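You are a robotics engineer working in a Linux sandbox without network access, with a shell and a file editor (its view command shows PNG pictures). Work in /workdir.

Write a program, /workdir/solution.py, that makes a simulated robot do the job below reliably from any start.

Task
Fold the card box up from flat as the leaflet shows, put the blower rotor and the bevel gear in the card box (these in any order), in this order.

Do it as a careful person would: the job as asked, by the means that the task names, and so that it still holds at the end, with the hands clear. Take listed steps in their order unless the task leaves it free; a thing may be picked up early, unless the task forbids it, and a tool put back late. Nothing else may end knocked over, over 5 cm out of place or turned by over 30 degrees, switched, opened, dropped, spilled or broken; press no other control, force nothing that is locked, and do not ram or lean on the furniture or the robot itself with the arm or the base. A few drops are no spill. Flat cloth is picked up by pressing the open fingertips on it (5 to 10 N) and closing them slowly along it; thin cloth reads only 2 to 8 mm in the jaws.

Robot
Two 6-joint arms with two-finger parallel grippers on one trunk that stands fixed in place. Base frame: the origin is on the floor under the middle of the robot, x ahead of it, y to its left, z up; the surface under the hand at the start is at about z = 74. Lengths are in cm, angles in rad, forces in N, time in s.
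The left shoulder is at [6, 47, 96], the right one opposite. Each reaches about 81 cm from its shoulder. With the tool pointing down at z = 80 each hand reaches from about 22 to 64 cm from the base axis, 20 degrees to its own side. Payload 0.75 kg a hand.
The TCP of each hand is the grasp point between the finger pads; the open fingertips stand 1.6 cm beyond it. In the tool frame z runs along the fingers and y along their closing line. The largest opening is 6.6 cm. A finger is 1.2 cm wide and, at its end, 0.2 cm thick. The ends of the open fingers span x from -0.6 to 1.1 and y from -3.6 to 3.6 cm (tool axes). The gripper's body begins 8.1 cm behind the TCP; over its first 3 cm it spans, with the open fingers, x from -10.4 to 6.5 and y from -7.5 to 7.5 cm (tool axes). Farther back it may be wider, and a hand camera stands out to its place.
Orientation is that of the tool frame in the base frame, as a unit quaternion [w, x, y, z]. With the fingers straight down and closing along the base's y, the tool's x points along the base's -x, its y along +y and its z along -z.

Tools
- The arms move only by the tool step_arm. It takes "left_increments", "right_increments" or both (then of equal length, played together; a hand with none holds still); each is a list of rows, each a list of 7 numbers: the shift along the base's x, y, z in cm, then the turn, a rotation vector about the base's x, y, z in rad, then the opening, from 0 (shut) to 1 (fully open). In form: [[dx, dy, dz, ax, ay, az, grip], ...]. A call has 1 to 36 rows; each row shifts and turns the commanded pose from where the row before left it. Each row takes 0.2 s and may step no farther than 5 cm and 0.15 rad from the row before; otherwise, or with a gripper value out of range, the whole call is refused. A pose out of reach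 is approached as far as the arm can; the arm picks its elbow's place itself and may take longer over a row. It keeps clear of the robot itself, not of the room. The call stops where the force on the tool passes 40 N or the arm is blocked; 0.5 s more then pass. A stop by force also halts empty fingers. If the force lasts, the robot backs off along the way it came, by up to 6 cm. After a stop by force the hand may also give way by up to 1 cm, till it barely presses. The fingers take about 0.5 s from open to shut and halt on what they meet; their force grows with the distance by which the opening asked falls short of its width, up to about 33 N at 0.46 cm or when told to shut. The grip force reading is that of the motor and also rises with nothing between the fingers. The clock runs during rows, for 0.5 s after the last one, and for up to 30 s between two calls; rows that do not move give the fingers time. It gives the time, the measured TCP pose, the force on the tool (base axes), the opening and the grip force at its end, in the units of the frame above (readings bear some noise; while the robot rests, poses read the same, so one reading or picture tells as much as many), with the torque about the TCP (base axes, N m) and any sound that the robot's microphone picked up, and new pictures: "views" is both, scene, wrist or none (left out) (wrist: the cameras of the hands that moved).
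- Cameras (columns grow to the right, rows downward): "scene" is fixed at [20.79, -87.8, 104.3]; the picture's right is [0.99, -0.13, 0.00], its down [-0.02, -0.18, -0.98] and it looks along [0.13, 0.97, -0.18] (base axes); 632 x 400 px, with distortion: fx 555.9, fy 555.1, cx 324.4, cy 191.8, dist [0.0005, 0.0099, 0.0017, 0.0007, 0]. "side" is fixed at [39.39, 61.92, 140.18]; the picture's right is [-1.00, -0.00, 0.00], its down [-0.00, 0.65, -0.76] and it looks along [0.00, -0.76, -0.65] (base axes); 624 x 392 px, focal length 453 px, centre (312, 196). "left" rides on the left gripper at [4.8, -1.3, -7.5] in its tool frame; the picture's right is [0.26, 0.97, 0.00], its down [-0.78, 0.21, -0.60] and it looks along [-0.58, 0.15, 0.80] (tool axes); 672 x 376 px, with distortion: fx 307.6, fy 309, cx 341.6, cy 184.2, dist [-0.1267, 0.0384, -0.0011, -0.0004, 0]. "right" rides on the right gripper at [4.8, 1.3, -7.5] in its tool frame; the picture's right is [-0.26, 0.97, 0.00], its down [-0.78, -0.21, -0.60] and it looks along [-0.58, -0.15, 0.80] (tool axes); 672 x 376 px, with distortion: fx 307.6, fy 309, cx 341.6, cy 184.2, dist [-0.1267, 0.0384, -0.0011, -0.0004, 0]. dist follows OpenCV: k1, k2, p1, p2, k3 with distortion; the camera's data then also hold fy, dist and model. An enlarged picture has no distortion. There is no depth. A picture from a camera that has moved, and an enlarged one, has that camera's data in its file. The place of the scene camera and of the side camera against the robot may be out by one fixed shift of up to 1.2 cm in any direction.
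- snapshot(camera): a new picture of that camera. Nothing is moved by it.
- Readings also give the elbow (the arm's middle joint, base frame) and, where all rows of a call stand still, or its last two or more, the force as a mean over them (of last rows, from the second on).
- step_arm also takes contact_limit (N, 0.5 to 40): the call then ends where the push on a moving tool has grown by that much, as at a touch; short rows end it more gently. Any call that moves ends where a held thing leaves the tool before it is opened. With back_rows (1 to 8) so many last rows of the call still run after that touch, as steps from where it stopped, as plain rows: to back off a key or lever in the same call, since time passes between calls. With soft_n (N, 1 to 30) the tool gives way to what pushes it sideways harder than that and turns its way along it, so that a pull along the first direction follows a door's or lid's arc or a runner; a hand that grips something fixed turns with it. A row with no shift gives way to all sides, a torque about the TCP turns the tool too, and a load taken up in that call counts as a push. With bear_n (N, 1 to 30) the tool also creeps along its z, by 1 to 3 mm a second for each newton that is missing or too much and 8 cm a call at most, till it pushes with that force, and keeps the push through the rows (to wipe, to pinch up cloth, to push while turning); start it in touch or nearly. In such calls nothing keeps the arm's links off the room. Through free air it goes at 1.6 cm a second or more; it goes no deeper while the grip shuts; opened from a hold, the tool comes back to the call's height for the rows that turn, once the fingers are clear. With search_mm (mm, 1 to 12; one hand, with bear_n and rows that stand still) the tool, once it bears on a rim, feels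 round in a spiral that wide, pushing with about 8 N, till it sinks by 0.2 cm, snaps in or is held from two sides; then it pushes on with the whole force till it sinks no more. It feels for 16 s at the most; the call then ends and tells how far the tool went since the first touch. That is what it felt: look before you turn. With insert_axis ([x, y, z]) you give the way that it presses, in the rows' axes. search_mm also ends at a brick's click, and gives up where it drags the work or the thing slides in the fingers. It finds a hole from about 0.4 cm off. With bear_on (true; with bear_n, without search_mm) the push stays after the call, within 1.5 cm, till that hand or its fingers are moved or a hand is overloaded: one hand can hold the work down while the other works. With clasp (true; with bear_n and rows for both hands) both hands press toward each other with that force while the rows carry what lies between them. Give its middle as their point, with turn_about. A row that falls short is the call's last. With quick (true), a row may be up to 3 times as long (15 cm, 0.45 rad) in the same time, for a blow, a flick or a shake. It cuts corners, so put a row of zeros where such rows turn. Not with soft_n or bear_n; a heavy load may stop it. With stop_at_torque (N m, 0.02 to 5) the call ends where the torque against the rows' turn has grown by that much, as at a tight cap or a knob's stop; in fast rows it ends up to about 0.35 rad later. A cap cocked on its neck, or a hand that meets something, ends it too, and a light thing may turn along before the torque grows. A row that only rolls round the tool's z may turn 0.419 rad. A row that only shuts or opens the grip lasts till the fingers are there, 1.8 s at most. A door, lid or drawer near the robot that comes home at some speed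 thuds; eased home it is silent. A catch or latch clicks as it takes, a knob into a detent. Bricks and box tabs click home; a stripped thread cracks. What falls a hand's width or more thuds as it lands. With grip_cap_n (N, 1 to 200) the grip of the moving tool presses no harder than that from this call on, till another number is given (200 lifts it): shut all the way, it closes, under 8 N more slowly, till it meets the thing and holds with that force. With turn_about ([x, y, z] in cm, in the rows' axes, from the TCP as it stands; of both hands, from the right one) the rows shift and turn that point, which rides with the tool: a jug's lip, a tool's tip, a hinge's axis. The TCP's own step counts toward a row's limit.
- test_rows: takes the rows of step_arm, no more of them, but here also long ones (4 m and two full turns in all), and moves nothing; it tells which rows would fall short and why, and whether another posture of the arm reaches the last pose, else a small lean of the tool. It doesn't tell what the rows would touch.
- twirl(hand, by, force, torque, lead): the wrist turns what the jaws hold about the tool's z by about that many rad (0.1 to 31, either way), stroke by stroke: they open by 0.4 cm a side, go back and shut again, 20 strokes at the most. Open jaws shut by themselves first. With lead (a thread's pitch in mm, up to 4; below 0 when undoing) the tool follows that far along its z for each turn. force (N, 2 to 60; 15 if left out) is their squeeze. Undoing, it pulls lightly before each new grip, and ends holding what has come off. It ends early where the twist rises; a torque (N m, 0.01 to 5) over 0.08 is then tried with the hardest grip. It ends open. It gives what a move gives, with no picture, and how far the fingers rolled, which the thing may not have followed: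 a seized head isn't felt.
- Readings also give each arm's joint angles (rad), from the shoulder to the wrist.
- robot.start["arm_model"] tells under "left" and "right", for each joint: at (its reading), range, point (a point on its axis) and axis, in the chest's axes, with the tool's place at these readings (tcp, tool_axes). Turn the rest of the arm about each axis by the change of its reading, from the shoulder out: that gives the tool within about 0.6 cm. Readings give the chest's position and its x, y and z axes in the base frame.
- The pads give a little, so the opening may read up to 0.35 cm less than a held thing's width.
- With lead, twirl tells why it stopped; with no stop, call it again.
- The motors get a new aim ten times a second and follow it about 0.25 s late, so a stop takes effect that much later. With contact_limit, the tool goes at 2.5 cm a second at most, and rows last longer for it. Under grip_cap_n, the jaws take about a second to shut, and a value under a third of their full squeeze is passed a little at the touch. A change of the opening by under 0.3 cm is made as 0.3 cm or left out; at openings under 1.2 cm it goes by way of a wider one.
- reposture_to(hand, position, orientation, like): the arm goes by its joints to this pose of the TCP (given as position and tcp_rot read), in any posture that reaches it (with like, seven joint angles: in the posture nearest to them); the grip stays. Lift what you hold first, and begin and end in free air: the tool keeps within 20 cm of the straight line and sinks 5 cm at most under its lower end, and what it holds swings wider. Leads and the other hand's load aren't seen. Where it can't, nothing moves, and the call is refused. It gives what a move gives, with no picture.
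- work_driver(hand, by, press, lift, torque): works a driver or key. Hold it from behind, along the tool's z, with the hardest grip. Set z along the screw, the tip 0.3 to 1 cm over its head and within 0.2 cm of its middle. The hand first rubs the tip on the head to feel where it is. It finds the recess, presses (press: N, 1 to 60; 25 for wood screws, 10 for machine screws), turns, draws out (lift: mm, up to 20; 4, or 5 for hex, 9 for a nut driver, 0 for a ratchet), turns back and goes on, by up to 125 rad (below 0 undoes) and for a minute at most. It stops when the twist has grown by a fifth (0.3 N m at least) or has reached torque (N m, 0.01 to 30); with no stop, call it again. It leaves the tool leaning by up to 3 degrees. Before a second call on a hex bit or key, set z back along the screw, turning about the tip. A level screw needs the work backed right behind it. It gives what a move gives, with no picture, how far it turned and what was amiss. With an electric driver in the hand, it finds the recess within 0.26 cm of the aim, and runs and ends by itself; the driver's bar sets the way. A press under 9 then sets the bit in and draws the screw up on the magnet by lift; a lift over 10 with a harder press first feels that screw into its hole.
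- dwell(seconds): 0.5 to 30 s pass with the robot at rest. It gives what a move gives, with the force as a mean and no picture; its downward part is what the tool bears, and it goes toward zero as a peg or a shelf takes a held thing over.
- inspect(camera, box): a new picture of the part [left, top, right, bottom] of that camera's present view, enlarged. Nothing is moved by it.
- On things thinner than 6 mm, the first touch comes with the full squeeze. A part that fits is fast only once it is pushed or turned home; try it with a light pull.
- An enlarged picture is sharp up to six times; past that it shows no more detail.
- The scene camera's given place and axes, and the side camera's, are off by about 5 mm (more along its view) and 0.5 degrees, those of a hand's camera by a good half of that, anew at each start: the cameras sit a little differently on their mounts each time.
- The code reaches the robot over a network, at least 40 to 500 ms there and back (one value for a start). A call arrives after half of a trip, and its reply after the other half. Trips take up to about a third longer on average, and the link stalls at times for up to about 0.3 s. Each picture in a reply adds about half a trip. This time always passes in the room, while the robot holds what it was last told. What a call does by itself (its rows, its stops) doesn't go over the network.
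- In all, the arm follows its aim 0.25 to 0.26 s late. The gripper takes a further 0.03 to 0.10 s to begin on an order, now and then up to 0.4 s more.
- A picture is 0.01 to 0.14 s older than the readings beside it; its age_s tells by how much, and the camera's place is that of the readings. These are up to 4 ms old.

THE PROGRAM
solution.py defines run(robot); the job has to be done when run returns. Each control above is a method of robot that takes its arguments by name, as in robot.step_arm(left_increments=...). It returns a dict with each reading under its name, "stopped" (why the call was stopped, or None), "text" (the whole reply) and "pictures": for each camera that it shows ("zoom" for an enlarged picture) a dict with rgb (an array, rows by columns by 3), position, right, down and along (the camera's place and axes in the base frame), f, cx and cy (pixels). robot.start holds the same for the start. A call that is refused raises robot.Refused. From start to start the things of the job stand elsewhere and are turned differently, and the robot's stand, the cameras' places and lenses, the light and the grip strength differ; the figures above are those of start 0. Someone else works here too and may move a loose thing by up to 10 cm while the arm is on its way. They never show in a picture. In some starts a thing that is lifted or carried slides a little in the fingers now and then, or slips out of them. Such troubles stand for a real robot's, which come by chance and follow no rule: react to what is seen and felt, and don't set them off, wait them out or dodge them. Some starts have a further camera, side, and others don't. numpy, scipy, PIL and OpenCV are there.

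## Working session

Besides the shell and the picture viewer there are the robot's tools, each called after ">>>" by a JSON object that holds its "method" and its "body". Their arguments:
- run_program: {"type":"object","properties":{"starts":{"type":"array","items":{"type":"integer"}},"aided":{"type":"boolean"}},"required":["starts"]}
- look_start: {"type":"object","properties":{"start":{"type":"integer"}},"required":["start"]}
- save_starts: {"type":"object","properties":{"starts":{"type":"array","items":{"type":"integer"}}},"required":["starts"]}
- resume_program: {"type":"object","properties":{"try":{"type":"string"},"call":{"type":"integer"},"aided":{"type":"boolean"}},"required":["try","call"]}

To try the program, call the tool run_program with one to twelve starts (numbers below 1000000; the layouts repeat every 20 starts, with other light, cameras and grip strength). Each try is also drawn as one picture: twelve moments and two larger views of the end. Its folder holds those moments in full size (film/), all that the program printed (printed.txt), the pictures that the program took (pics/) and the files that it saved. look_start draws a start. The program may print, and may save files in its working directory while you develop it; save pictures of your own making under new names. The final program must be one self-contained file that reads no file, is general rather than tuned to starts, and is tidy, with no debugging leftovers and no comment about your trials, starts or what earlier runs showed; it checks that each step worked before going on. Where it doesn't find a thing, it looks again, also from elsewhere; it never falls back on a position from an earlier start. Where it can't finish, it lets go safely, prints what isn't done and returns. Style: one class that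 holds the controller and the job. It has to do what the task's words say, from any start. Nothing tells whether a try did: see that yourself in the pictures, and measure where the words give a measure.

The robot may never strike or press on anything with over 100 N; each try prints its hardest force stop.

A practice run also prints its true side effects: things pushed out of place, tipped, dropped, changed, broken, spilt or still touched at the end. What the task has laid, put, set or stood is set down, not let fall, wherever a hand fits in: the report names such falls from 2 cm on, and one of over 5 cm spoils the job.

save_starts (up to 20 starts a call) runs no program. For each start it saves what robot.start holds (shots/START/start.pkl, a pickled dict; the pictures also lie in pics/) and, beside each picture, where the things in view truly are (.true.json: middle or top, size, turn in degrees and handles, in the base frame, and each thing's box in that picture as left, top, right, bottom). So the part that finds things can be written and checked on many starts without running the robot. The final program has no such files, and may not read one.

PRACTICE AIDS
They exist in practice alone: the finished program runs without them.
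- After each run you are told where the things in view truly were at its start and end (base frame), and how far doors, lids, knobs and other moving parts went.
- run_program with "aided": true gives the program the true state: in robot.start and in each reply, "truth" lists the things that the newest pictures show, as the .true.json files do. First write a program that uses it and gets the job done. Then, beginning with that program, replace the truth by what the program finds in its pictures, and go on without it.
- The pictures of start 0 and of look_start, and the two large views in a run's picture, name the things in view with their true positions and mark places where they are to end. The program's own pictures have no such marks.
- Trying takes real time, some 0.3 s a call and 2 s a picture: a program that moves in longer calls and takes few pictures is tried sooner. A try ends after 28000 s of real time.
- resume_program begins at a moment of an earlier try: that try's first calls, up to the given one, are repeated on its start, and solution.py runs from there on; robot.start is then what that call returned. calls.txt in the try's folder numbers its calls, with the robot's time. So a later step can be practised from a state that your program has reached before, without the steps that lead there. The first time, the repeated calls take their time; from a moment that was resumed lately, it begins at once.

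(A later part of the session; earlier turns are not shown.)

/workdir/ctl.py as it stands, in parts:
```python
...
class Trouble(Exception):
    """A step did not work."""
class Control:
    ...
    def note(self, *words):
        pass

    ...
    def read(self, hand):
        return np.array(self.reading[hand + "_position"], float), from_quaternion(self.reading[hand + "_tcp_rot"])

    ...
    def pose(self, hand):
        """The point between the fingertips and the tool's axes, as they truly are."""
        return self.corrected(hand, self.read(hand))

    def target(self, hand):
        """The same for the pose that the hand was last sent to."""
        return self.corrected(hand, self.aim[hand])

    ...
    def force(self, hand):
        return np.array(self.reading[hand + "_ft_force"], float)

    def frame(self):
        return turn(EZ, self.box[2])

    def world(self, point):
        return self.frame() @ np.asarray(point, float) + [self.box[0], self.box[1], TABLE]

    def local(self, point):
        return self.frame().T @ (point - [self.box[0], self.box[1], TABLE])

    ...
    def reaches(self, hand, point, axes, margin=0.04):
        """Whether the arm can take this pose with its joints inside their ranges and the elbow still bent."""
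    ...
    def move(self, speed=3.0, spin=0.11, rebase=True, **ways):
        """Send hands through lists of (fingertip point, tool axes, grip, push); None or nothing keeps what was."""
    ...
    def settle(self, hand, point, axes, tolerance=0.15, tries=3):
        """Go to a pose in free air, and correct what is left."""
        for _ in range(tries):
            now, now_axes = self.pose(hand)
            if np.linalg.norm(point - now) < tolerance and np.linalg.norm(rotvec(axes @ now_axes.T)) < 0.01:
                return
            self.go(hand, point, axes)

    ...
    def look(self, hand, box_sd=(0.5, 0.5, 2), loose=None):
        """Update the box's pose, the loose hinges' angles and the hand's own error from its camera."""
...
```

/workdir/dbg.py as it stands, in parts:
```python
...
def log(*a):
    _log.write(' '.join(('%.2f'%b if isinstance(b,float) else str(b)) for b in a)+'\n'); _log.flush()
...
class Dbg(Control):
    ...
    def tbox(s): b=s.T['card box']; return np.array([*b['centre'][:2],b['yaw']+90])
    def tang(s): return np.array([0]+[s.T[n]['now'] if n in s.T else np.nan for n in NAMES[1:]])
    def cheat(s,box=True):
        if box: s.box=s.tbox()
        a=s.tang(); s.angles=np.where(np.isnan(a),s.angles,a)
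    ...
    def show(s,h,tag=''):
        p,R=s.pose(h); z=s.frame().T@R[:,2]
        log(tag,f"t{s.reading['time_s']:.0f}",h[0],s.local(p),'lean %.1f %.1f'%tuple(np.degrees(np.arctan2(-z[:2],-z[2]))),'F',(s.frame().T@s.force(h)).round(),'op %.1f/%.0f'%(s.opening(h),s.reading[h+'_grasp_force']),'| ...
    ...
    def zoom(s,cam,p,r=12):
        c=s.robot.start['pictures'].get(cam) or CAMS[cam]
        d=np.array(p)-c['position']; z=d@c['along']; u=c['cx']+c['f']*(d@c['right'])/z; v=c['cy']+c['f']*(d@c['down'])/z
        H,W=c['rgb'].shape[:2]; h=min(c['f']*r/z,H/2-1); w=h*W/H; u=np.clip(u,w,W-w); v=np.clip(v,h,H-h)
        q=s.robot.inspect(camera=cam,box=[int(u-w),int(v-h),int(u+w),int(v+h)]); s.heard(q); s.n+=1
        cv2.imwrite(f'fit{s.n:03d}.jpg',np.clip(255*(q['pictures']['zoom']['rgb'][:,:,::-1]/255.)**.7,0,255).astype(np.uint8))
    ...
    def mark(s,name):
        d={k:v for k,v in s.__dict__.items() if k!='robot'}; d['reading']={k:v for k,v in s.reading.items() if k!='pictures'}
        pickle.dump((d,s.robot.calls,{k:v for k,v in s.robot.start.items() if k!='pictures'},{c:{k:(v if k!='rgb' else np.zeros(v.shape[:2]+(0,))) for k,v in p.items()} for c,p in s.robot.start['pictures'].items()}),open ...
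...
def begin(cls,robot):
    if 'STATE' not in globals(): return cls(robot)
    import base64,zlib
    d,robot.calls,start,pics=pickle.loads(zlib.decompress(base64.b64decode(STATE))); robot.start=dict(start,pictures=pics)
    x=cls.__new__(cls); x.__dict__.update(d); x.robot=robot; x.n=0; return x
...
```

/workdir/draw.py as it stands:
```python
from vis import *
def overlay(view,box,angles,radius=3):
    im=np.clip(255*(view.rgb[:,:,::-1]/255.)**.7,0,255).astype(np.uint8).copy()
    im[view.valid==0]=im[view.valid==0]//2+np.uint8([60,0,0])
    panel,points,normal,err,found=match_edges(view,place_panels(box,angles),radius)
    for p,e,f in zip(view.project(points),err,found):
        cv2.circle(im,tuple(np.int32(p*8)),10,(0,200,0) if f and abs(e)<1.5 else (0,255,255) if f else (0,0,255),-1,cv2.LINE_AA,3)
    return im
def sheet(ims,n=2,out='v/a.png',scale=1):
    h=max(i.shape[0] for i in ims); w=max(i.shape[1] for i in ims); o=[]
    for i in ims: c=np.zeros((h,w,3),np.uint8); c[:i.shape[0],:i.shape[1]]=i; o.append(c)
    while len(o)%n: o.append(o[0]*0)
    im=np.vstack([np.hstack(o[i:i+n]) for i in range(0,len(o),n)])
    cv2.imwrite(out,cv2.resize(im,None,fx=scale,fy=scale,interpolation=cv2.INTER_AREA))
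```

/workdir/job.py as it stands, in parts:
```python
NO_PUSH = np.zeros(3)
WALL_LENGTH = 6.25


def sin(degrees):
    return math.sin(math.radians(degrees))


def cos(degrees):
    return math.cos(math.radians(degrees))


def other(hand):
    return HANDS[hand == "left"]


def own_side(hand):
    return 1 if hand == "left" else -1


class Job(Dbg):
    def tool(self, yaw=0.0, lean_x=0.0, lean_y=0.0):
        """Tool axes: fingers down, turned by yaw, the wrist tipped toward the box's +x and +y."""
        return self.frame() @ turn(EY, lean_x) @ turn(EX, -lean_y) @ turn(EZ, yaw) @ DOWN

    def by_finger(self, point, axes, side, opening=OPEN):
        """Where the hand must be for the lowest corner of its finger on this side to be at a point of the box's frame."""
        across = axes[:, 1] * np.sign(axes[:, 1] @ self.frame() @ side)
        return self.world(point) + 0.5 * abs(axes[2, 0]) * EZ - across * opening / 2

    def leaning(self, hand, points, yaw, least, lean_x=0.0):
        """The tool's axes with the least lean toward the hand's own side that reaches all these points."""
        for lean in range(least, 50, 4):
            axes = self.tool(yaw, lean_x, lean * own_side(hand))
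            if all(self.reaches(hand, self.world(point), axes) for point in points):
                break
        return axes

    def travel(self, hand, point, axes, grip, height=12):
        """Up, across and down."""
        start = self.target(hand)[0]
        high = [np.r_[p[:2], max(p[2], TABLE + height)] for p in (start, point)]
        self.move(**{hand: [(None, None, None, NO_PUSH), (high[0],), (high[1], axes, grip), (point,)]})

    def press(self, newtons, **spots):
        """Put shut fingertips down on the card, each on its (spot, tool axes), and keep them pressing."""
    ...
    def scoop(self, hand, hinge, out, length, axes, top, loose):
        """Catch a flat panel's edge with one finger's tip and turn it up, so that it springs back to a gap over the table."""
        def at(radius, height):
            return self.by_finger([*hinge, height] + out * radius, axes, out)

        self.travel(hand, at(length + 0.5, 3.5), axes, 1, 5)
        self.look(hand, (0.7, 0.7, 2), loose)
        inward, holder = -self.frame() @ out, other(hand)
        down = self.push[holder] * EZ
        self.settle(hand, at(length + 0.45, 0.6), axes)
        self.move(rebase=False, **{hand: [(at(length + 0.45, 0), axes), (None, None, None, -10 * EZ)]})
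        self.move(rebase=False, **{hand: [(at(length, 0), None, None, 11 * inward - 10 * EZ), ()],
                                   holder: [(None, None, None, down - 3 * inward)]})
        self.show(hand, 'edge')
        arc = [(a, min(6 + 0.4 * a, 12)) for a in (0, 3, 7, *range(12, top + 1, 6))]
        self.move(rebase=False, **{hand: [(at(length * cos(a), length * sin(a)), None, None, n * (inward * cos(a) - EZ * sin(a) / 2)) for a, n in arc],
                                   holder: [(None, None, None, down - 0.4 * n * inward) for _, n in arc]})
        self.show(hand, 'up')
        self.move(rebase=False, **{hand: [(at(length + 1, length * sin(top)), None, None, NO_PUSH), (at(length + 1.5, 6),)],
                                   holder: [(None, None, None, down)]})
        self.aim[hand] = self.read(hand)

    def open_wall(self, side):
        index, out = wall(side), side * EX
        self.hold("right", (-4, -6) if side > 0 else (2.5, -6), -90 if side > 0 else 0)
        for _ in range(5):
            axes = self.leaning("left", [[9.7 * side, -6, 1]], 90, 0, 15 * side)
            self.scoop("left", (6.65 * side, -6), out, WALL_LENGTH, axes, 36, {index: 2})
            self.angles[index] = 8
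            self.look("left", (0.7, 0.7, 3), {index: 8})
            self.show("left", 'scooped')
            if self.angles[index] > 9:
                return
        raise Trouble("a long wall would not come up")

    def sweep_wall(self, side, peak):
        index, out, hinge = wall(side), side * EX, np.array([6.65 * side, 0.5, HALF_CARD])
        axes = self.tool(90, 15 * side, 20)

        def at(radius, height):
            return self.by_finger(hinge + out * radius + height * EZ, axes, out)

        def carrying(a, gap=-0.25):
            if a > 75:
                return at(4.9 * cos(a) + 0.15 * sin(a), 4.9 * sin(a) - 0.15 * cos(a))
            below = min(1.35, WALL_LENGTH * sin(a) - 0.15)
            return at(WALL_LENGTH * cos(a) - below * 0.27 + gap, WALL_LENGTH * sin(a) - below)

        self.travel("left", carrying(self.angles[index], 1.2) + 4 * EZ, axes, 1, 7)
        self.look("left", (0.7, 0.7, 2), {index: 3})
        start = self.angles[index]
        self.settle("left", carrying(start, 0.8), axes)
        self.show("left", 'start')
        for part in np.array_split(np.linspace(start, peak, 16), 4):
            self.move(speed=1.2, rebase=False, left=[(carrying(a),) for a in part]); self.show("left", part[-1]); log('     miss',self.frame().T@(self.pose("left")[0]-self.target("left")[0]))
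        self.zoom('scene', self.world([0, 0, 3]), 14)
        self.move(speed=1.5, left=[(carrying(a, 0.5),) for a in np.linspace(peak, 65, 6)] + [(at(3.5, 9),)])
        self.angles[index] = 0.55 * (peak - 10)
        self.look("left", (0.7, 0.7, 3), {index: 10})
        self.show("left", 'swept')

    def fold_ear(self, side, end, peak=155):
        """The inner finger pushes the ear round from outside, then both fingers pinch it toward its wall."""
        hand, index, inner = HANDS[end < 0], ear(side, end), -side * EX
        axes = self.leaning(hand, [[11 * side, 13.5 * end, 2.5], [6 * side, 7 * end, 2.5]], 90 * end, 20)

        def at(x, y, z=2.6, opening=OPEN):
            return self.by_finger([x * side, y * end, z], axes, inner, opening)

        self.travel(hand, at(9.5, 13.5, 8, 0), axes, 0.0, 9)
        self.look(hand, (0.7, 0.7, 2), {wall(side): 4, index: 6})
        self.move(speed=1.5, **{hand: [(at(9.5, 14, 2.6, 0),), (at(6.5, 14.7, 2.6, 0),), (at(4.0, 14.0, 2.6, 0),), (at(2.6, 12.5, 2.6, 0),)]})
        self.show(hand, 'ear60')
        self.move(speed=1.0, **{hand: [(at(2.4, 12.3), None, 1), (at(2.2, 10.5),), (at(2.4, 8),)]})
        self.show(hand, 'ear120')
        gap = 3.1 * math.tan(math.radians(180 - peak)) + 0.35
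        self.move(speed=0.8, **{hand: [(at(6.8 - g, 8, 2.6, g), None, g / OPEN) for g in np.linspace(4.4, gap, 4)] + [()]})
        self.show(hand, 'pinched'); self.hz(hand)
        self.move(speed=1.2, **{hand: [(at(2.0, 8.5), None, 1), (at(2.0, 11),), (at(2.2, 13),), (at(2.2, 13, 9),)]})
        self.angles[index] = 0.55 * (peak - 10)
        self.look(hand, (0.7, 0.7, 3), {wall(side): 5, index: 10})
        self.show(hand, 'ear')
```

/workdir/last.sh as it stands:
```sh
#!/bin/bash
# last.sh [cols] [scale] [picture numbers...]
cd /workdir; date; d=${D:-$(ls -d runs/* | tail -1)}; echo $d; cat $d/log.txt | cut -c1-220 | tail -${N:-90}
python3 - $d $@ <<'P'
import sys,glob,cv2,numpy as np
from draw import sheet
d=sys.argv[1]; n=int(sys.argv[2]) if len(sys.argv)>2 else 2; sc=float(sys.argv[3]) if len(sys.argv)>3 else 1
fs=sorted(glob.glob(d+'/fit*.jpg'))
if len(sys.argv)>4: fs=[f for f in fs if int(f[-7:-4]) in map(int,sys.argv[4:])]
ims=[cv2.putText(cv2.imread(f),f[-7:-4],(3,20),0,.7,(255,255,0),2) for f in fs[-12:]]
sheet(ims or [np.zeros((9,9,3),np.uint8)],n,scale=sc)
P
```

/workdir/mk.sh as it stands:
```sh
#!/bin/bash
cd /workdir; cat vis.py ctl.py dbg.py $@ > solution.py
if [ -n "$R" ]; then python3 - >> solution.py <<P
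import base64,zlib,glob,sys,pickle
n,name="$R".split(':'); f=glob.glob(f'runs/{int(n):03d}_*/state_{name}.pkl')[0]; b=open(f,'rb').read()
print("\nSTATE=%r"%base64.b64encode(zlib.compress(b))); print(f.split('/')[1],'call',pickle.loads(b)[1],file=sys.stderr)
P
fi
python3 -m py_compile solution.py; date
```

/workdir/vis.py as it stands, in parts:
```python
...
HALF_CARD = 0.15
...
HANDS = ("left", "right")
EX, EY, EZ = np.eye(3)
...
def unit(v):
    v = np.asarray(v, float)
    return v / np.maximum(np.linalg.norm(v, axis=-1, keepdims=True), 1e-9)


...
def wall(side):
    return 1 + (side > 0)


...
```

View /workdir/v/a.png

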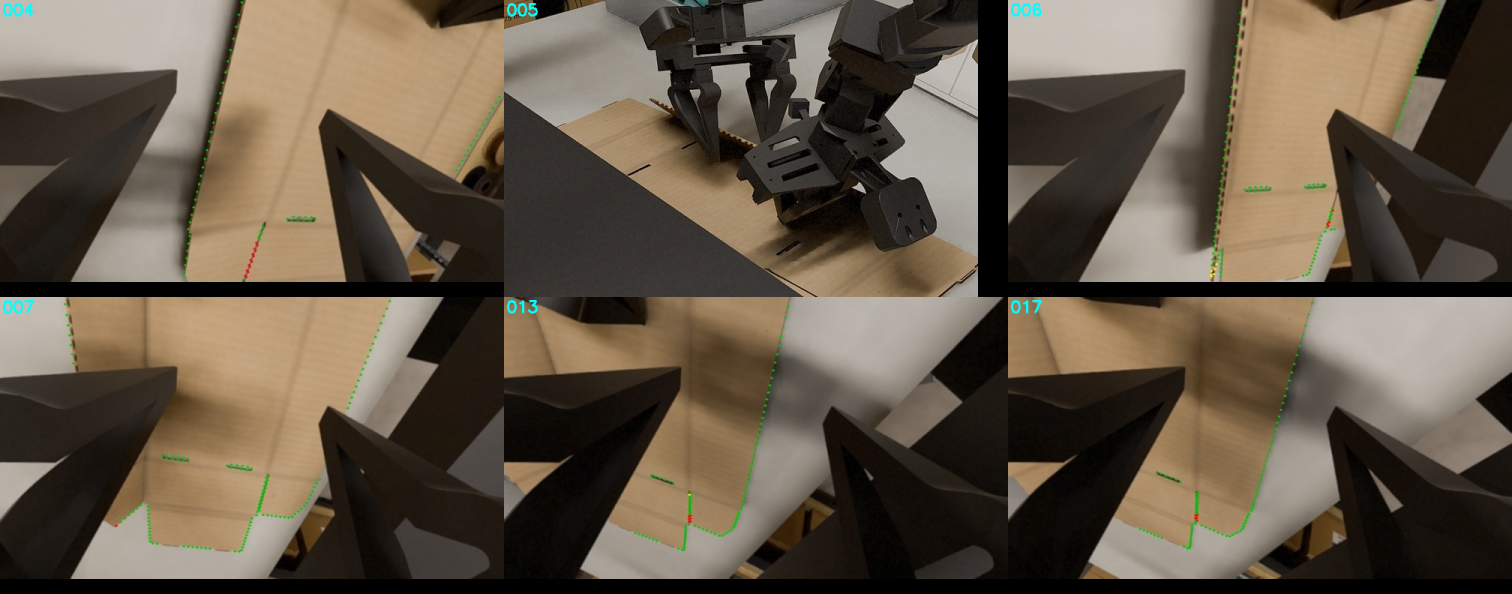

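```bash
cd /workdir; python3 - <<'P'
import re
s=open('job.py').read()
def sub(name,new):
    global s
    m=re.search(r'    def %s\(.*?(?=\n    def |\Z)'%name,s,re.S); s=s[:m.start()]+new.rstrip('\n').lstrip('\n')+'\n'+s[m.end():]
sub('leaning','''
    def first_reachable(self, hand, points, choices):
        """The first of these (yaw, lean_x, lean_y) at which the hand reaches all these points."""
        for choice in choices:
            if all(self.reaches(hand, self.world(point), self.tool(*choice)) for point in points):
                break
        self.note('axes', hand, choice)
        return self.tool(*choice)
''')
sub('hold','''
    def holding(self, hand, spot, least=28):
        s = own_side(hand)
        choices = [(90 * s, -0.4 * (lean - least), lean * s) for lean in range(least, 38, 3)]
        return spot, self.first_reachable(hand, [[*spot, 0], [*spot, 9]], choices)

    def hold(self, hand, spot):
        self.press(17, **{hand: self.holding(hand, spot)})
''')
sub('slide','''
    def slide(self, hands, goal):
        """Drag the card to a new pose under the fingertips that press on it."""
        spots = {hand: self.local(self.pose(hand)[0]) for hand in hands}
        downs = {hand: self.push[hand] * EZ for hand in hands}
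        for _ in range(3):
            start, ways = self.box.copy(), {hand: [] for hand in hands}
            if np.linalg.norm((goal - start) * [1, 1, 0.25]) < 0.6:
                break
            for t in np.linspace(0, 1, 5):
                self.box = start + (goal - start) * t
                for hand in hands:
                    ways[hand].append(self.world(spots[hand]) * [1, 1, 0] + self.target(hand)[0] * EZ)
            self.move(speed=1.2, rebase=False, **{
                hand: [(b, None, None, downs[hand] - 0.38 * downs[hand][2] * unit(b - a)) for a, b in zip(way, way[1:])]
                + [(), (None, None, None, downs[hand])] for hand, way in ways.items()})
            now = [self.pose(hand)[0] for hand in hands]
            if len(hands) == 2:
                line, was = now[0] - now[1], spots[hands[0]] - spots[hands[1]]
                self.box[2] = math.degrees(math.atan2(was[0] * line[1] - was[1] * line[0], was[:2] @ line[:2]))
            self.box[:2] += np.mean([p - self.world(spots[hand]) for p, hand in zip(now, hands)], 0)[:2]
            self.move(rebase=False, **{hand: [(p * [1, 1, 0] + self.target(hand)[0] * EZ,)] for p, hand in zip(now, hands)})
            for hand in hands:
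                self.show(hand, 'slid %s' % self.box)
''')
s=s.replace('''(at(length + 0.45, 0), axes), (None, None, None, -10 * EZ)]''','''(at(length + 0.45, 0), axes), (None, None, None, -9 * EZ)]''')
s=s.replace("11 * inward - 10 * EZ), ()]","10 * inward - 9 * EZ), ()]")
s=s.replace("arc = [(a, min(6 + 0.4 * a, 12)) for","arc = [(a, 6.5) for").replace("down - 0.4 * n * inward","down - 0.6 * n * inward")
sub('open_wall','''
    def wall_tool(self, side, points, lean_y):
        return self.first_reachable("left", points, [(yaw, 14 * side, lean) for lean in (lean_y, lean_y + 10) for yaw in (90, 80, 70, 60)])

    def open_wall(self, side):
        index, out = wall(side), side * EX
        for _ in range(5):
            axes = self.wall_tool(side, [[10.2 * side, -6.5, 1], [11 * side, -6.5, 7]], 6)
            self.scoop("left", (6.65 * side, -6.5), out, WALL_LENGTH, axes, 36, {index: 2})
            self.angles[index] = 8
            self.look("left", (0.7, 0.7, 3), {index: 8})
            self.show("left", 'scooped')
            if self.angles[index] > 9:
                return
        raise Trouble("a long wall would not come up")
''')
sub('sweep_wall','''
    def sweep_wall(self, side, peak):
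        index, out, hinge = wall(side), side * EX, np.array([6.65 * side, -2, HALF_CARD])
        axes = self.wall_tool(side, [[10.5 * side, -2, 1], [3 * side, -2, 6], [-1.5 * side, -2, 2]], 12)
        down = self.push["right"] * EZ

        def at(radius, height):
            return self.by_finger(hinge + out * radius + height * EZ, axes, out)

        def carrying(a, gap=-0.25):
            if a > 75:
                return at(4.9 * cos(a) + 0.15 * sin(a), 4.9 * sin(a) - 0.15 * cos(a))
            below = min(1.35, WALL_LENGTH * sin(a) - 0.15)
            return at(WALL_LENGTH * cos(a) - below * 0.25 + gap, WALL_LENGTH * sin(a) - below)

        def bend(angles, rests):
            pushes = [WALL_SPRING * max(a - rest, 0) / (4.9 if a > 75 else WALL_LENGTH) * (EZ * cos(a) - self.frame() @ out * sin(a))
                      for a, rest in zip(angles, rests)]
            self.move(speed=1.2, rebase=False, left=[(carrying(a), None, None, push) for a, push in zip(angles, pushes)],
                      right=[(None, None, None, down - 0.7 * push * [1, 1, 0]) for push in pushes])
            self.show("left", angles[-1]); log('     miss',self.frame().T@(self.pose("left")[0]-self.target("left")[0]),self.frame().T@(self.pose("right")[0]-self.target("right")[0]))

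        self.travel("left", carrying(self.angles[index], 1.2) + 4 * EZ, axes, 1, 7)
        self.look("left", (0.7, 0.7, 2), {index: 3})
        start = self.angles[index]
        self.settle("left", carrying(start, 0.8), axes)
        for part in np.array_split(np.linspace(start, peak, 18), 6):
            bend(part, np.maximum(rest_after(part), start))
        self.zoom('scene', self.world([0, 0, 3]), 14)
        bend(np.linspace(peak, 78, 7), [rest_after(peak)] * 7)
        self.move(left=[(carrying(65, 0.8), None, None, NO_PUSH), (at(3.5, 9),)])
        self.angles[index] = rest_after(peak)
        self.look("left", (0.7, 0.7, 3), {index: 10})
        self.show("left", 'swept')
''')
s=s.replace("axes = self.leaning(hand, [[11 * side, 13.5 * end, 2.5], [6 * side, 7 * end, 2.5]], 90 * end, 20)",
"axes = self.first_reachable(hand, [[9.5 * side, 13.5 * end, 2.5], [6 * side, 7 * end, 2.5]],\n                                    [(yaw * end, 0, lean * end) for lean in (15, 22, 29, 36) for yaw in (90, 80)])")
s=s.replace("WALL_LENGTH = 6.25\n","WALL_LENGTH = 6.25\nWALL_SPRING = 0.85\n")
s=s.replace("def other(hand):",'''def rest_after(peak):
    """The angle to which a crease springs back from this fold."""
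    return 0.55 * (peak - 10)


def other(hand):''')
open('job.py','w').write(s)
P
cat > e16.py <<'E'
def run_(robot):
    x=begin(Job,robot); x.cheat(); W=x.world
    x.press(10,left=x.holding('left',(0,8),10),right=x.holding('right',(0,-14)))
    x.slide(HANDS,np.array([32,17,0.]))
    x.travel('left',W([5,2,12]),x.tool(90,0,10),1); x.look('left',(1.5,1.5,4))
    x.hold('right',(-1.2,-9.2))
    x.open_wall(1); x.mark('a')
    x.sweep_wall(1,165); x.mark('b')
    x.slide(['right'],x.box+[39.5-x.box[0],0,0])
    x.travel('left',W([-6,0,12]),x.tool(80,0,10),1); x.look('left',(1.5,1.5,4))
    x.hold('right',(1.2,-9.2))
    x.open_wall(-1); x.mark('c')
    x.sweep_wall(-1,165); x.mark('d')
    x.fold_ear(1,1); x.fold_ear(-1,1); x.mark('e')
E
./mk.sh job.py e16.py
```

```text
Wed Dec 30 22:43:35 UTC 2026
```

>>> {"method": "run_program", "body": {"starts": [10], "aided": true}}

```text
start 10: the program ran to its end; ended at 148 s after 102 calls; force stops 1, the hardest at 46 N; side effects: om box is still touched; om box right side is still touched; picture: runs/039_start10/film.png
truly, at the start (base frame, cm): card box middle [35.0, 14.2, 74.1], turned -90.0 degrees; blower rotor middle [31.6, -16.5, 75.7], turned -112.0 degrees; card box inside top [35.4, 14.2, 74.3], turned -90.0 degrees; bevel gear middle [39.0, -19.6, 75.6], turned -112.0 degrees; card box left back ear middle [44.8, 27.6, 74.1], turned to 0.0 degrees (shut 90.0, open 0.0); card box left outer wall middle [35.1, 28.2, 74.1], turned to 0.0 degrees (shut 90.0, open 0.0); card box left wall top middle [35.1, 31.7, 74.1], turned to 0.0 degrees (shut 90.0, open 0.0); card box back wall middle [44.9, 14.2, 74.1], turned to 0.0 degrees (shut 90.0, open 0.0); card box left inner wall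 middle [35.1, 35.1, 74.1], turned to 0.0 degrees (shut 90.0, open 0.0); card box right inner wall middle [35.0, -6.7, 74.1], turned to 0.0 degrees (shut 90.0, open 0.0); order tray middle [35.3, -18.0, 74.6], turned -112.0 degrees; card box right wall top middle [35.0, -3.3, 74.1], turned to 0.0 degrees (shut 90.0, open 0.0); card box right outer wall middle [35.0, 0.2, 74.1], turned to 0.0 degrees (shut 90.0, open 0.0); card box left front ear middle [25.4, 27.7, 74.1], turned to 0.0 degrees (shut 90.0, open 0.0); card box right front ear middle [25.3, 0.7, 74.1], turned to 0.0 degrees (shut 90.0, open 0.0); card box right back ear middle [44.7, 0.7, 74.1], turned to 0.0 degrees (shut 90.0, open 0.0)
truly, at the end (base frame, cm): card box middle [41.5, 16.6, 74.2], turned -82.0 degrees; blower rotor middle [31.6, -16.5, 75.7], turned -112.0 degrees; card box inside top [41.9, 16.7, 74.3], turned -82.0 degrees; bevel gear middle [39.0, -19.6, 75.6], turned -112.0 degrees; card box right outer wall middle [43.4, 2.7, 74.1], turned to 0.0 degrees (shut 90.0, open 0.0); card box right wall top middle [43.8, -0.7, 74.2], turned to 0.2 degrees (shut 90.0, open 0.0); card box right front ear middle [33.7, 1.9, 74.2], turned to 1.3 degrees (shut 90.0, open 0.0); card box right inner wall middle [44.3, -4.1, 74.2], turned to 0.0 degrees (shut 90.0, open 0.0); card box right back ear middle [51.1, 4.4, 77.0], turned to -15.1 degrees (shut 90.0, open 0.0); card box front wall middle [31.7, 15.3, 74.2], turned to 0.0 degrees (shut 90.0, open 0.0); card box back wall middle [48.6, 17.6, 77.3], turned to 80.5 degrees (shut 90.0, open 0.0); card box left front ear middle [30.0, 28.6, 74.2], turned to -0.1 degrees (shut 90.0, open 0.0); order tray middle [35.3, -18.0, 74.6], turned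 -112.0 degrees; card box left outer wall middle [39.6, 30.5, 74.2], turned to 0.8 degrees (shut 90.0, open 0.0); card box left back ear middle [47.6, 30.9, 77.0], turned to -17.0 degrees (shut 90.0, open 0.0); box leaflet middle [68.8, 3.9, 87.3], turned -97.0 degrees
truly, parts that move: card box left back ear turns from 90 (shut) to 0 (open) degrees: 0 at the start, -38.5 to 0 on the way, -17 at the end; card box left outer wall turns from 90 (shut) to 0 (open) degrees: 0 at the start, 0 to 0.8 on the way, 0.8 at the end; card box left wall top turns from 90 (shut) to 0 (open) degrees: 0 at the start, -0.2 to 0 on the way, -0.2 at the end; card box back wall turns from 90 (shut) to 0 (open) degrees: 0 at the start, 0 to 148.7 on the way, 80.5 at the end; card box left inner wall turns from 90 (shut) to 0 (open) degrees: 0 at the start, 0 to 0 on the way, 0 at the end; card box right inner wall turns from 90 (shut) to 0 (open) degrees: 0 at the start, 0 to 0 on the way, 0 at the end; card box right wall top turns from 90 (shut) to 0 (open) degrees: 0 at the start, 0 to 0.2 on the way, 0.2 at the end; card box right outer wall turns from 90 (shut) to 0 (open) degrees: 0 at the start, 0 to 0.2 on the way, 0 at the end
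```

```bash
cd /workdir; N=120 ./last.sh 3 .7
```

```text
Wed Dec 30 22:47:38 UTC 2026
runs/039_start10
axes left (90, -0.0, 10)
axes right (-90, -0.0, -28)
press t13 l [-0.14  8.15  0.25] lean 0.2 9.9 F [ 2. -0. 16.] op 0.0/25 |  box[35.  14.2  0. ] t0
press t13 r [  0.07 -14.01   0.47] lean 0.2 -27.9 F [-1. -2. 10.] op 0.0/26 |  box[35.  14.2  0. ] t0
slid [31.68 16.91  1.61] t16 l [-0.16  8.48  0.3 ] lean 0.6 10.0 F [ 5. -4.  2.] op 0.0/24 |  box[32.2 16.6  0. ] t0
slid [31.68 16.91  1.61] t16 r [ -0.02 -14.48   0.51] lean -0.5 -27.8 F [5. 8. 4.] op 0.0/26 |  box[32.2 16.6  0. ] t0
 look1 l 0.99 152 box [31.97 16.82 -1.23] d [-0.03  0.01  0.04] w [-2.8  0.4  2.7] 
axes right (-90, -0.0, -28)
press t25 r [-1.6  -9.47  0.47] lean 1.0 -28.1 F [-2. -2. 19.] op 0.0/26 |  box[32.1 16.3  0. ] t0
axes left (90, 14, 6)
 look2 l 0.79 143 box [32.21 16.87 -0.79] d [-0.08  0.    0.09] w [-2.3 -0.2  2.7] 
edge t34 l [ 9.63 -6.54  0.95] lean 14.8 4.7 F [19. -7.  4.] op 6.6/0 |  box[32.1 16.3  0. ] t0
up t36 l [ 6.19 -7.33  4.22] lean 17.7 5.0 F [ 8. -6. -2.] op 6.6/0 | B1 box[31.7 16.4  2. ] t0
 look3 l 0.78 159 box [31.94 16.93  0.78] d [-0.03 -0.01  0.24] w [-2.4 -0.3  2.4] B2
scooped t38 l [10.85 -6.7   7.79] lean 15.0 6.3 F [-5.  5. -2.] op 6.6/0 | B1 box[31.7 16.4  2. ] t0
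axes left (90, 14, 6)
 look4 l 0.73 92 box [31.96 16.98  0.74] d [-0.03 -0.02  0.09] w [-1.8 -1.   2.5] B2
edge t46 l [ 9.54 -6.38  0.99] lean 15.1 5.3 F [17. -4.  6.] op 6.6/0 | B2 box[31.7 16.4  2. ] t0
up t49 l [ 8.59 -5.53  3.93] lean 15.7 5.1 F [13. -3. -5.] op 6.6/1 | B29 box[31.1 16.7  5. ] t0
 look5 l 0.66 129 box [31.52 17.26  3.51] d [ 0.05 -0.07  0.23] w [-2.3 -0.3  2.2] B10
scooped t50 l [11.25 -7.09  7.59] lean 15.6 6.3 F [-5.  5. -0.] op 6.6/0 | B9 box[31.1 16.7  5. ] t0
MARK a call 31
axes left (90, 14, 12)
 look6 l 0.76 72 box [31.28 17.25  3.21] d [ 0.09 -0.07  0.14] w [-2.4 -0.4  2.2] B9
27.31 t56 l [ 8.86 -1.77  2.61] lean 14.3 12.5 F [10. -3. -5.] op 6.6/0 | B23 box[31.  16.7  5. ] t0
     miss [0.44 0.25 0.04] [-0.36  0.13 -0.  ]
54.85 t58 l [ 6.91 -1.36  4.95] lean 14.5 12.6 F [11. -2. -2.] op 6.6/0 | B49 box[30.7 16.8  7. ] t0
     miss [0.45 0.65 0.14] [-0.42  0.18  0.01]
82.39 t59 l [ 2.92 -1.88  5.98] lean 16.9 11.6 F [ 9. -1. -2.] op 6.6/0 | B93 box[30.7 16.8  7. ] t0
     miss [-1.33  0.13  0.09] [-0.4   0.18  0.01]
109.93 t61 l [-0.43 -1.81  5.25] lean 18.5 10.4 F [ 8. -3. -1.] op 6.6/0 | B130 box[30.3 16.9  9. ] t0
     miss [-2.35  0.2  -0.46] [-0.31  0.27  0.03]
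137.46 t62 l [-1.31 -1.87  4.57] lean 16.6 11.5 F [ 8. -3. 11.] op 6.6/0 | B141 rb-10 lb-10 box[30.2 16.9 10. ] t0
     miss [-1.25  0.14  0.1 ] [-0.3   0.29  0.02]
  # ['stopped in row 3 (left hand): the force on the tool passed its limit at 46 N (the readings are from after the stop); the commanded pose is now the measured one']
165.00 t64 l [-1.73 -1.99  3.89] lean 15.4 11.8 F [-1.  2.  4.] op 6.6/0 | B149 rb-38 lb-38 box[30.2 16.9 10. ] t0
     miss [0. 0. 0.] [0. 0. 0.]
78.00 t68 l [ 5.17 -2.18  6.17] lean 14.6 12.2 F [-5.  4.  1.] op 6.6/0 | B82 rb-17 lb-17 box[29.8 16.6 12. ] t0
     miss [ 0.55 -0.16  0.36] [-0.08 -0.5  -0.04]
 look8 l 0.73 90 box [30.37 17.11  9.8 ] d [ 0.26 -0.04  0.13] w [-2.2 -0.4  1.4] B75
swept t70 l [ 8.25 -3.05 10.4 ] lean 15.9 10.1 F [-1.  0. -3.] op 6.6/0 | B82 rb-17 lb-17 box[29.8 16.6 12. ] t0
MARK b call 45
slid [40.25 16.39  9.8 ] t74 r [ -2.26 -10.08   0.49] lean -3.9 -25.2 F [ 5.  8. 13.] op 0.0/26 | B81 rb-17 lb-17 box[38.2 15.5 18. ] t0
slid [38.79 16.26  9.8 ] t78 r [ -2.78 -10.22   0.47] lean -4.4 -25.0 F [ 7.  8. 12.] op 0.0/26 | B81 rb-17 lb-17 box[36.7 15.2 16. ] t0
slid [39.47 16.66  9.8 ] t81 r [ -2.61 -10.27   0.48] lean -4.1 -25.2 F [ 7.  8. 12.] op 0.0/26 | B81 rb-17 lb-17 box[37.5 15.6 16. ] t0
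 look9 l 0.90 110 box [37.87 15.69 13.32] d [ 0.32 -0.    0.27] w [-3.  -0.1  1.2] B75
axes right (-90, -0.0, -28)
press t90 r [ 1.23 -9.98  0.37] lean -0.1 -27.3 F [-4. -4. 19.] op 0.0/25 | B81 rb-17 lb-17 box[37.7 15.7 16. ] t0
axes left (80, -14, 6)
 look10 l 0.98 122 box [38.53 15.72 14.34] d [ 0.2  -0.01  0.2 ] w [-3.3  0.6  1.2] B75
edge t97 l [-10.22  -7.34   1.17] lean -14.4 6.8 F [-16.   6.  14.] op 6.6/1 | B81 rb-17 lb-17 box[37.7 15.7 16. ] t0
up t100 l [-6.6  -6.56  4.4 ] lean -15.1 5.6 F [-1.  0. -3.] op 6.6/0 | B81 rf1 rb-17 lb-17 Lo1 box[38.5 16.  14. ] t0
 look11 l 0.98 165 box [39.13 15.94 12.53] d [ 0.09 -0.05  0.22] w [-3.2  1.1  1.6] F1 B75
scooped t101 l [-11.85  -7.87   6.71] lean -13.3 5.7 F [ 1. -0. -3.] op 6.6/0 | B81 rf1 rb-17 lb-17 Lo1 box[38.5 16.  14. ] t0
axes left (80, -14, 6)
 look12 l 0.97 85 box [39.12 15.97 12.46] d [ 0.1  -0.06  0.21] w [-3.4  1.1  1.6] F1 B75
edge t108 l [-10.15  -7.2    1.18] lean -14.1 5.7 F [-18.   9.  19.] op 6.6/0 | B81 rf1 rb-17 lb-17 Lo1 box[38.5 16.  14. ] t0
up t110 l [-6.61 -6.38  4.27] lean -14.8 5.3 F [-1.  2. -4.] op 6.6/0 | B81 rf1 rb-17 lb-17 box[39.4 16.2 12. ] t0
 look13 l 0.98 146 box [39.86 16.15 11.02] d [-0.04 -0.09  0.1 ] w [-2.9  1.4  1.9] F1 B75
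scooped t112 l [-11.99  -8.03   6.85] lean -13.9 6.0 F [ 2. -6. -3.] op 6.6/0 | B81 rf1 rb-17 lb-17 box[39.4 16.2 12. ] t0
axes left (80, -14, 6)
 look14 l 0.99 87 box [39.79 16.23 10.81] d [-0.03 -0.1   0.05] w [-2.9  1.2  1.9] F1 B75
edge t120 l [-10.01  -6.88   1.03] lean -14.6 5.0 F [-18.  11.  18.] op 6.6/0 | B81 rf1 rb-17 lb-17 box[39.4 16.2 12. ] t0
up t123 l [-6.62 -6.56  4.49] lean -15.3 5.5 F [ 0.  0. -3.] op 6.6/0 | B80 rf1 rb-16 lb-17 box[39.9 16.3 12. ] t0
 look15 l 0.95 152 box [40.25 16.22 10.89] d [-0.11 -0.1   0.05] w [-2.8  1.3  2.1] F1 B75
scooped t124 l [-11.77  -7.71   7.18] lean -14.3 6.9 F [ 1. -6. -2.] op 6.6/0 | B80 rf1 rb-16 lb-17 box[39.9 16.3 12. ] t0
axes left (80, -14, 6)
 look16 l 0.98 87 box [40.19 16.31 10.85] d [-0.1  -0.12  0.03] w [-2.7  1.3  2.1] F1 B75
edge t132 l [-10.12  -7.08   1.01] lean -14.5 6.3 F [-15.   6.  14.] op 6.6/0 | B80 rf1 rb-16 lb-17 box[39.9 16.3 12. ] t0
up t135 l [-6.86 -6.22  4.51] lean -15.2 5.4 F [-1.  1. -4.] op 6.6/0 | B80 rf1 rb-16 lb-17 box[40.6 16.5 10. ] t0
 look17 l 0.97 154 box [40.75 16.48  9.31] d [-0.2  -0.15  0.06] w [-2.9  1.4  2.4] F1 B75
scooped t136 l [-11.84  -8.02   7.3 ] lean -14.5 6.7 F [ 3. -5. -1.] op 6.6/0 | B80 rf1 rb-16 lb-17 box[40.6 16.5 10. ] t0
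axes left (80, -14, 6)
 look18 l 1.00 82 box [40.73 16.53  9.13] d [-0.2  -0.16  0.02] w [-2.9  1.2  2.4] F1 B75
edge t144 l [-9.97 -6.98  0.99] lean -14.4 6.2 F [-11.   5.   9.] op 6.6/0 | B80 rf1 rb-16 lb-17 box[40.6 16.5 10. ] t0
up t146 l [-6.78 -6.32  4.46] lean -14.8 5.9 F [-0.  1. -3.] op 6.6/0 | B80 rf1 rb-15 lb-17 Lo1 box[41.5 16.6  8. ] t0
 look19 l 0.97 166 box [41.39 16.61  7.58] d [-0.32 -0.17  0.07] w [-3.   1.6  2.8] F1 B75
scooped t148 l [-11.81  -8.02   7.32] lean -13.9 6.8 F [ 2. -6. -3.] op 6.6/0 | B80 rf1 rb-15 lb-17 Lo1 box[41.5 16.6  8. ] t0
Traceback (most recent call last):
  File "solution.py", line 552, in run
    try: run_(Counted(robot))
         ~~~~^^^^^^^^^^^^^^^^
  File "solution.py", line 755, in run_
    x.open_wall(-1); x.mark('c')
    ~~~~~~~~~~~^^^^
  File "solution.py", line 686, in open_wall
    raise Trouble("a long wall would not come up")
<run_path>.Trouble: a long wall would not come up
```

```bash
cd /workdir; cat > e17.py <<'E'
def run_(robot):
    self=x=begin(Job,robot); x.cheat(); W=x.world; hand='left'
    x.travel('left',W([-6,0,12]),x.tool(80,0,10),1); x.look('left',(1.5,1.5,4))
    x.hold('right',(1.2,-9.2))
    for side,mode in ((-1,'fine'),(-1,'one'),(-1,'one'),(1,'fine'),(1,'one'),(1,'one')):
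        out=side*EX; hinge=(6.65*side,-6.5); length=6.25
        axes = self.wall_tool(side, [[10.2 * side, -6.5, 1], [11 * side, -6.5, 7]], 6)
        def at(radius, height): return self.by_finger([*hinge, height] + out * radius, axes, out)
        def S(t): 
            d=x.frame().T@(x.pose(hand)[0]-at(0,0)); log(t,'r %.2f z %.2f'%(d@out,d[2]),(x.frame().T@x.force(hand)).round(),x.force('right').round(),'wall %.1f'%x.tang()[wall(side)],x.tbox())
        self.travel(hand, at(length + 0.5, 3.5), axes, 1, 5)
        self.look(hand, (0.7, 0.7, 2))
        inward, holder = -self.frame() @ out, other(hand); down = self.push[holder] * EZ
        self.settle(hand, at(length + 0.45, 0.6), axes)
        self.move(rebase=False, **{hand: [(at(length + 0.45, 0), axes), (None, None, None, -7 * EZ)]}); S('down')
        z0=(x.pose(hand)[0]-at(0,0))[2]
        way=[(at(length,z0),None,None,6*inward-n*EZ) for n in (7,7,5.5,4,2.5,1,0)]+[(at(length*cos(a),z0+length*sin(a)),None,None,6*inward) for a in (1,2,3.5,5,8,11)]
        if mode=='fine':
            for w in way: x.move(rebase=False,left=[w],right=[(None,None,None,down-3*inward)]); S('')
        else: x.move(rebase=False,left=way,right=[(None,None,None,down-3*inward)]); S('one')
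        self.move(rebase=False, **{hand: [(at(length + .3, 1), None, None, NO_PUSH), (at(length + 1.5, 3),)], holder: [(None, None, None, down)]})
        self.aim[hand] = self.read(hand)
E
./mk.sh job.py e17.py
```

```text
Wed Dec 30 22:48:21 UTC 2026
```

>>> {"method": "run_program", "body": {"starts": [6], "aided": true}}

```text
start 6: the program ran to its end; ended at 86 s after 75 calls; force stops 11, the hardest at 44 N; side effects: none; picture: runs/040_start6/film.png
truly, at the start (base frame, cm): card box middle [42.0, 9.5, 74.1], turned -93.0 degrees; blower rotor middle [34.2, -25.7, 75.7], turned -148.0 degrees; card box inside top [42.4, 9.5, 74.3], turned -93.0 degrees; bevel gear middle [38.4, -32.5, 75.6], turned -148.0 degrees; card box front wall middle [32.2, 10.1, 74.1], turned to 0.0 degrees (shut 90.0, open 0.0); card box right inner wall middle [40.8, -11.4, 74.1], turned to 0.0 degrees (shut 90.0, open 0.0); order tray middle [36.3, -29.1, 74.6], turned -148.0 degrees; card box right front ear middle [31.5, -3.4, 74.1], turned to 0.0 degrees (shut 90.0, open 0.0); card box right wall top middle [41.0, -7.9, 74.1], turned to 0.0 degrees (shut 90.0, open 0.0); card box right outer wall middle [41.2, -4.5, 74.1], turned to 0.0 degrees (shut 90.0, open 0.0); card box back wall middle [51.8, 9.0, 74.1], turned to 0.0 degrees (shut 90.0, open 0.0); card box left front ear middle [33.1, 23.5, 74.1], turned to 0.0 degrees (shut 90.0, open 0.0); card box left outer wall middle [42.8, 23.5, 74.1], turned to 0.0 degrees (shut 90.0, open 0.0); card box right back ear middle [50.9, -4.5, 74.1], turned to 0.0 degrees (shut 90.0, open 0.0); card box left wall top middle [43.0, 27.0, 74.1], turned to 0.0 degrees (shut 90.0, open 0.0); card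 box left back ear middle [52.4, 22.4, 74.1], turned to 0.0 degrees (shut 90.0, open 0.0)
truly, at the end (base frame, cm): card box middle [42.2, 9.5, 74.1], turned -93.0 degrees; blower rotor middle [34.2, -25.7, 75.7], turned -148.0 degrees; card box inside top [42.6, 9.5, 74.3], turned -93.0 degrees; bevel gear middle [38.4, -32.5, 75.6], turned -148.0 degrees; card box right outer wall middle [41.5, -4.5, 74.1], turned to -0.0 degrees (shut 90.0, open 0.0); card box right wall top middle [41.3, -7.9, 74.2], turned to 0.1 degrees (shut 90.0, open 0.0); card box right back ear middle [51.2, -4.4, 74.2], turned to 1.1 degrees (shut 90.0, open 0.0); card box right inner wall middle [41.1, -11.4, 74.2], turned to -0.0 degrees (shut 90.0, open 0.0); card box right front ear middle [31.9, -3.5, 74.2], turned to 0.8 degrees (shut 90.0, open 0.0); card box back wall middle [52.0, 9.0, 74.2], turned to 0.0 degrees (shut 90.0, open 0.0); card box front wall middle [32.4, 10.0, 74.2], turned to 0.1 degrees (shut 90.0, open 0.0); box leaflet middle [69.0, 10.2, 87.3], turned -82.0 degrees; card box left back ear middle [52.6, 22.5, 74.2], turned to 0.0 degrees (shut 90.0, open 0.0); card box left outer wall middle [42.9, 23.5, 74.2], turned to 0.0 degrees (shut 90.0, open 0.0); card box left wall top middle [43.1, 27.0, 74.2], turned to -0.0 degrees (shut 90.0, open 0.0); order tray middle [36.3, -29.1, 74.6], turned -148.0 degrees
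truly, parts that move: card box front wall turns from 90 (shut) to 0 (open) degrees: 0 at the start, 0 to 4.8 on the way, 0.1 at the end; card box right inner wall turns from 90 (shut) to 0 (open) degrees: 0 at the start, 0 to 0 on the way, -0 at the end; card box right front ear turns from 90 (shut) to 0 (open) degrees: 0 at the start, 0 to 0.8 on the way, 0.8 at the end; card box right wall top turns from 90 (shut) to 0 (open) degrees: 0 at the start, 0 to 0.1 on the way, 0.1 at the end; card box right outer wall turns from 90 (shut) to 0 (open) degrees: 0 at the start, 0 to 0.1 on the way, -0 at the end; card box back wall turns from 90 (shut) to 0 (open) degrees: 0 at the start, 0 to 0 on the way, 0 at the end; card box left front ear turns from 90 (shut) to 0 (open) degrees: 0 at the start, 0 to 0 on the way, 0 at the end; card box left outer wall turns from 90 (shut) to 0 (open) degrees: 0 at the start, 0 to 0.1 on the way, 0 at the end
```

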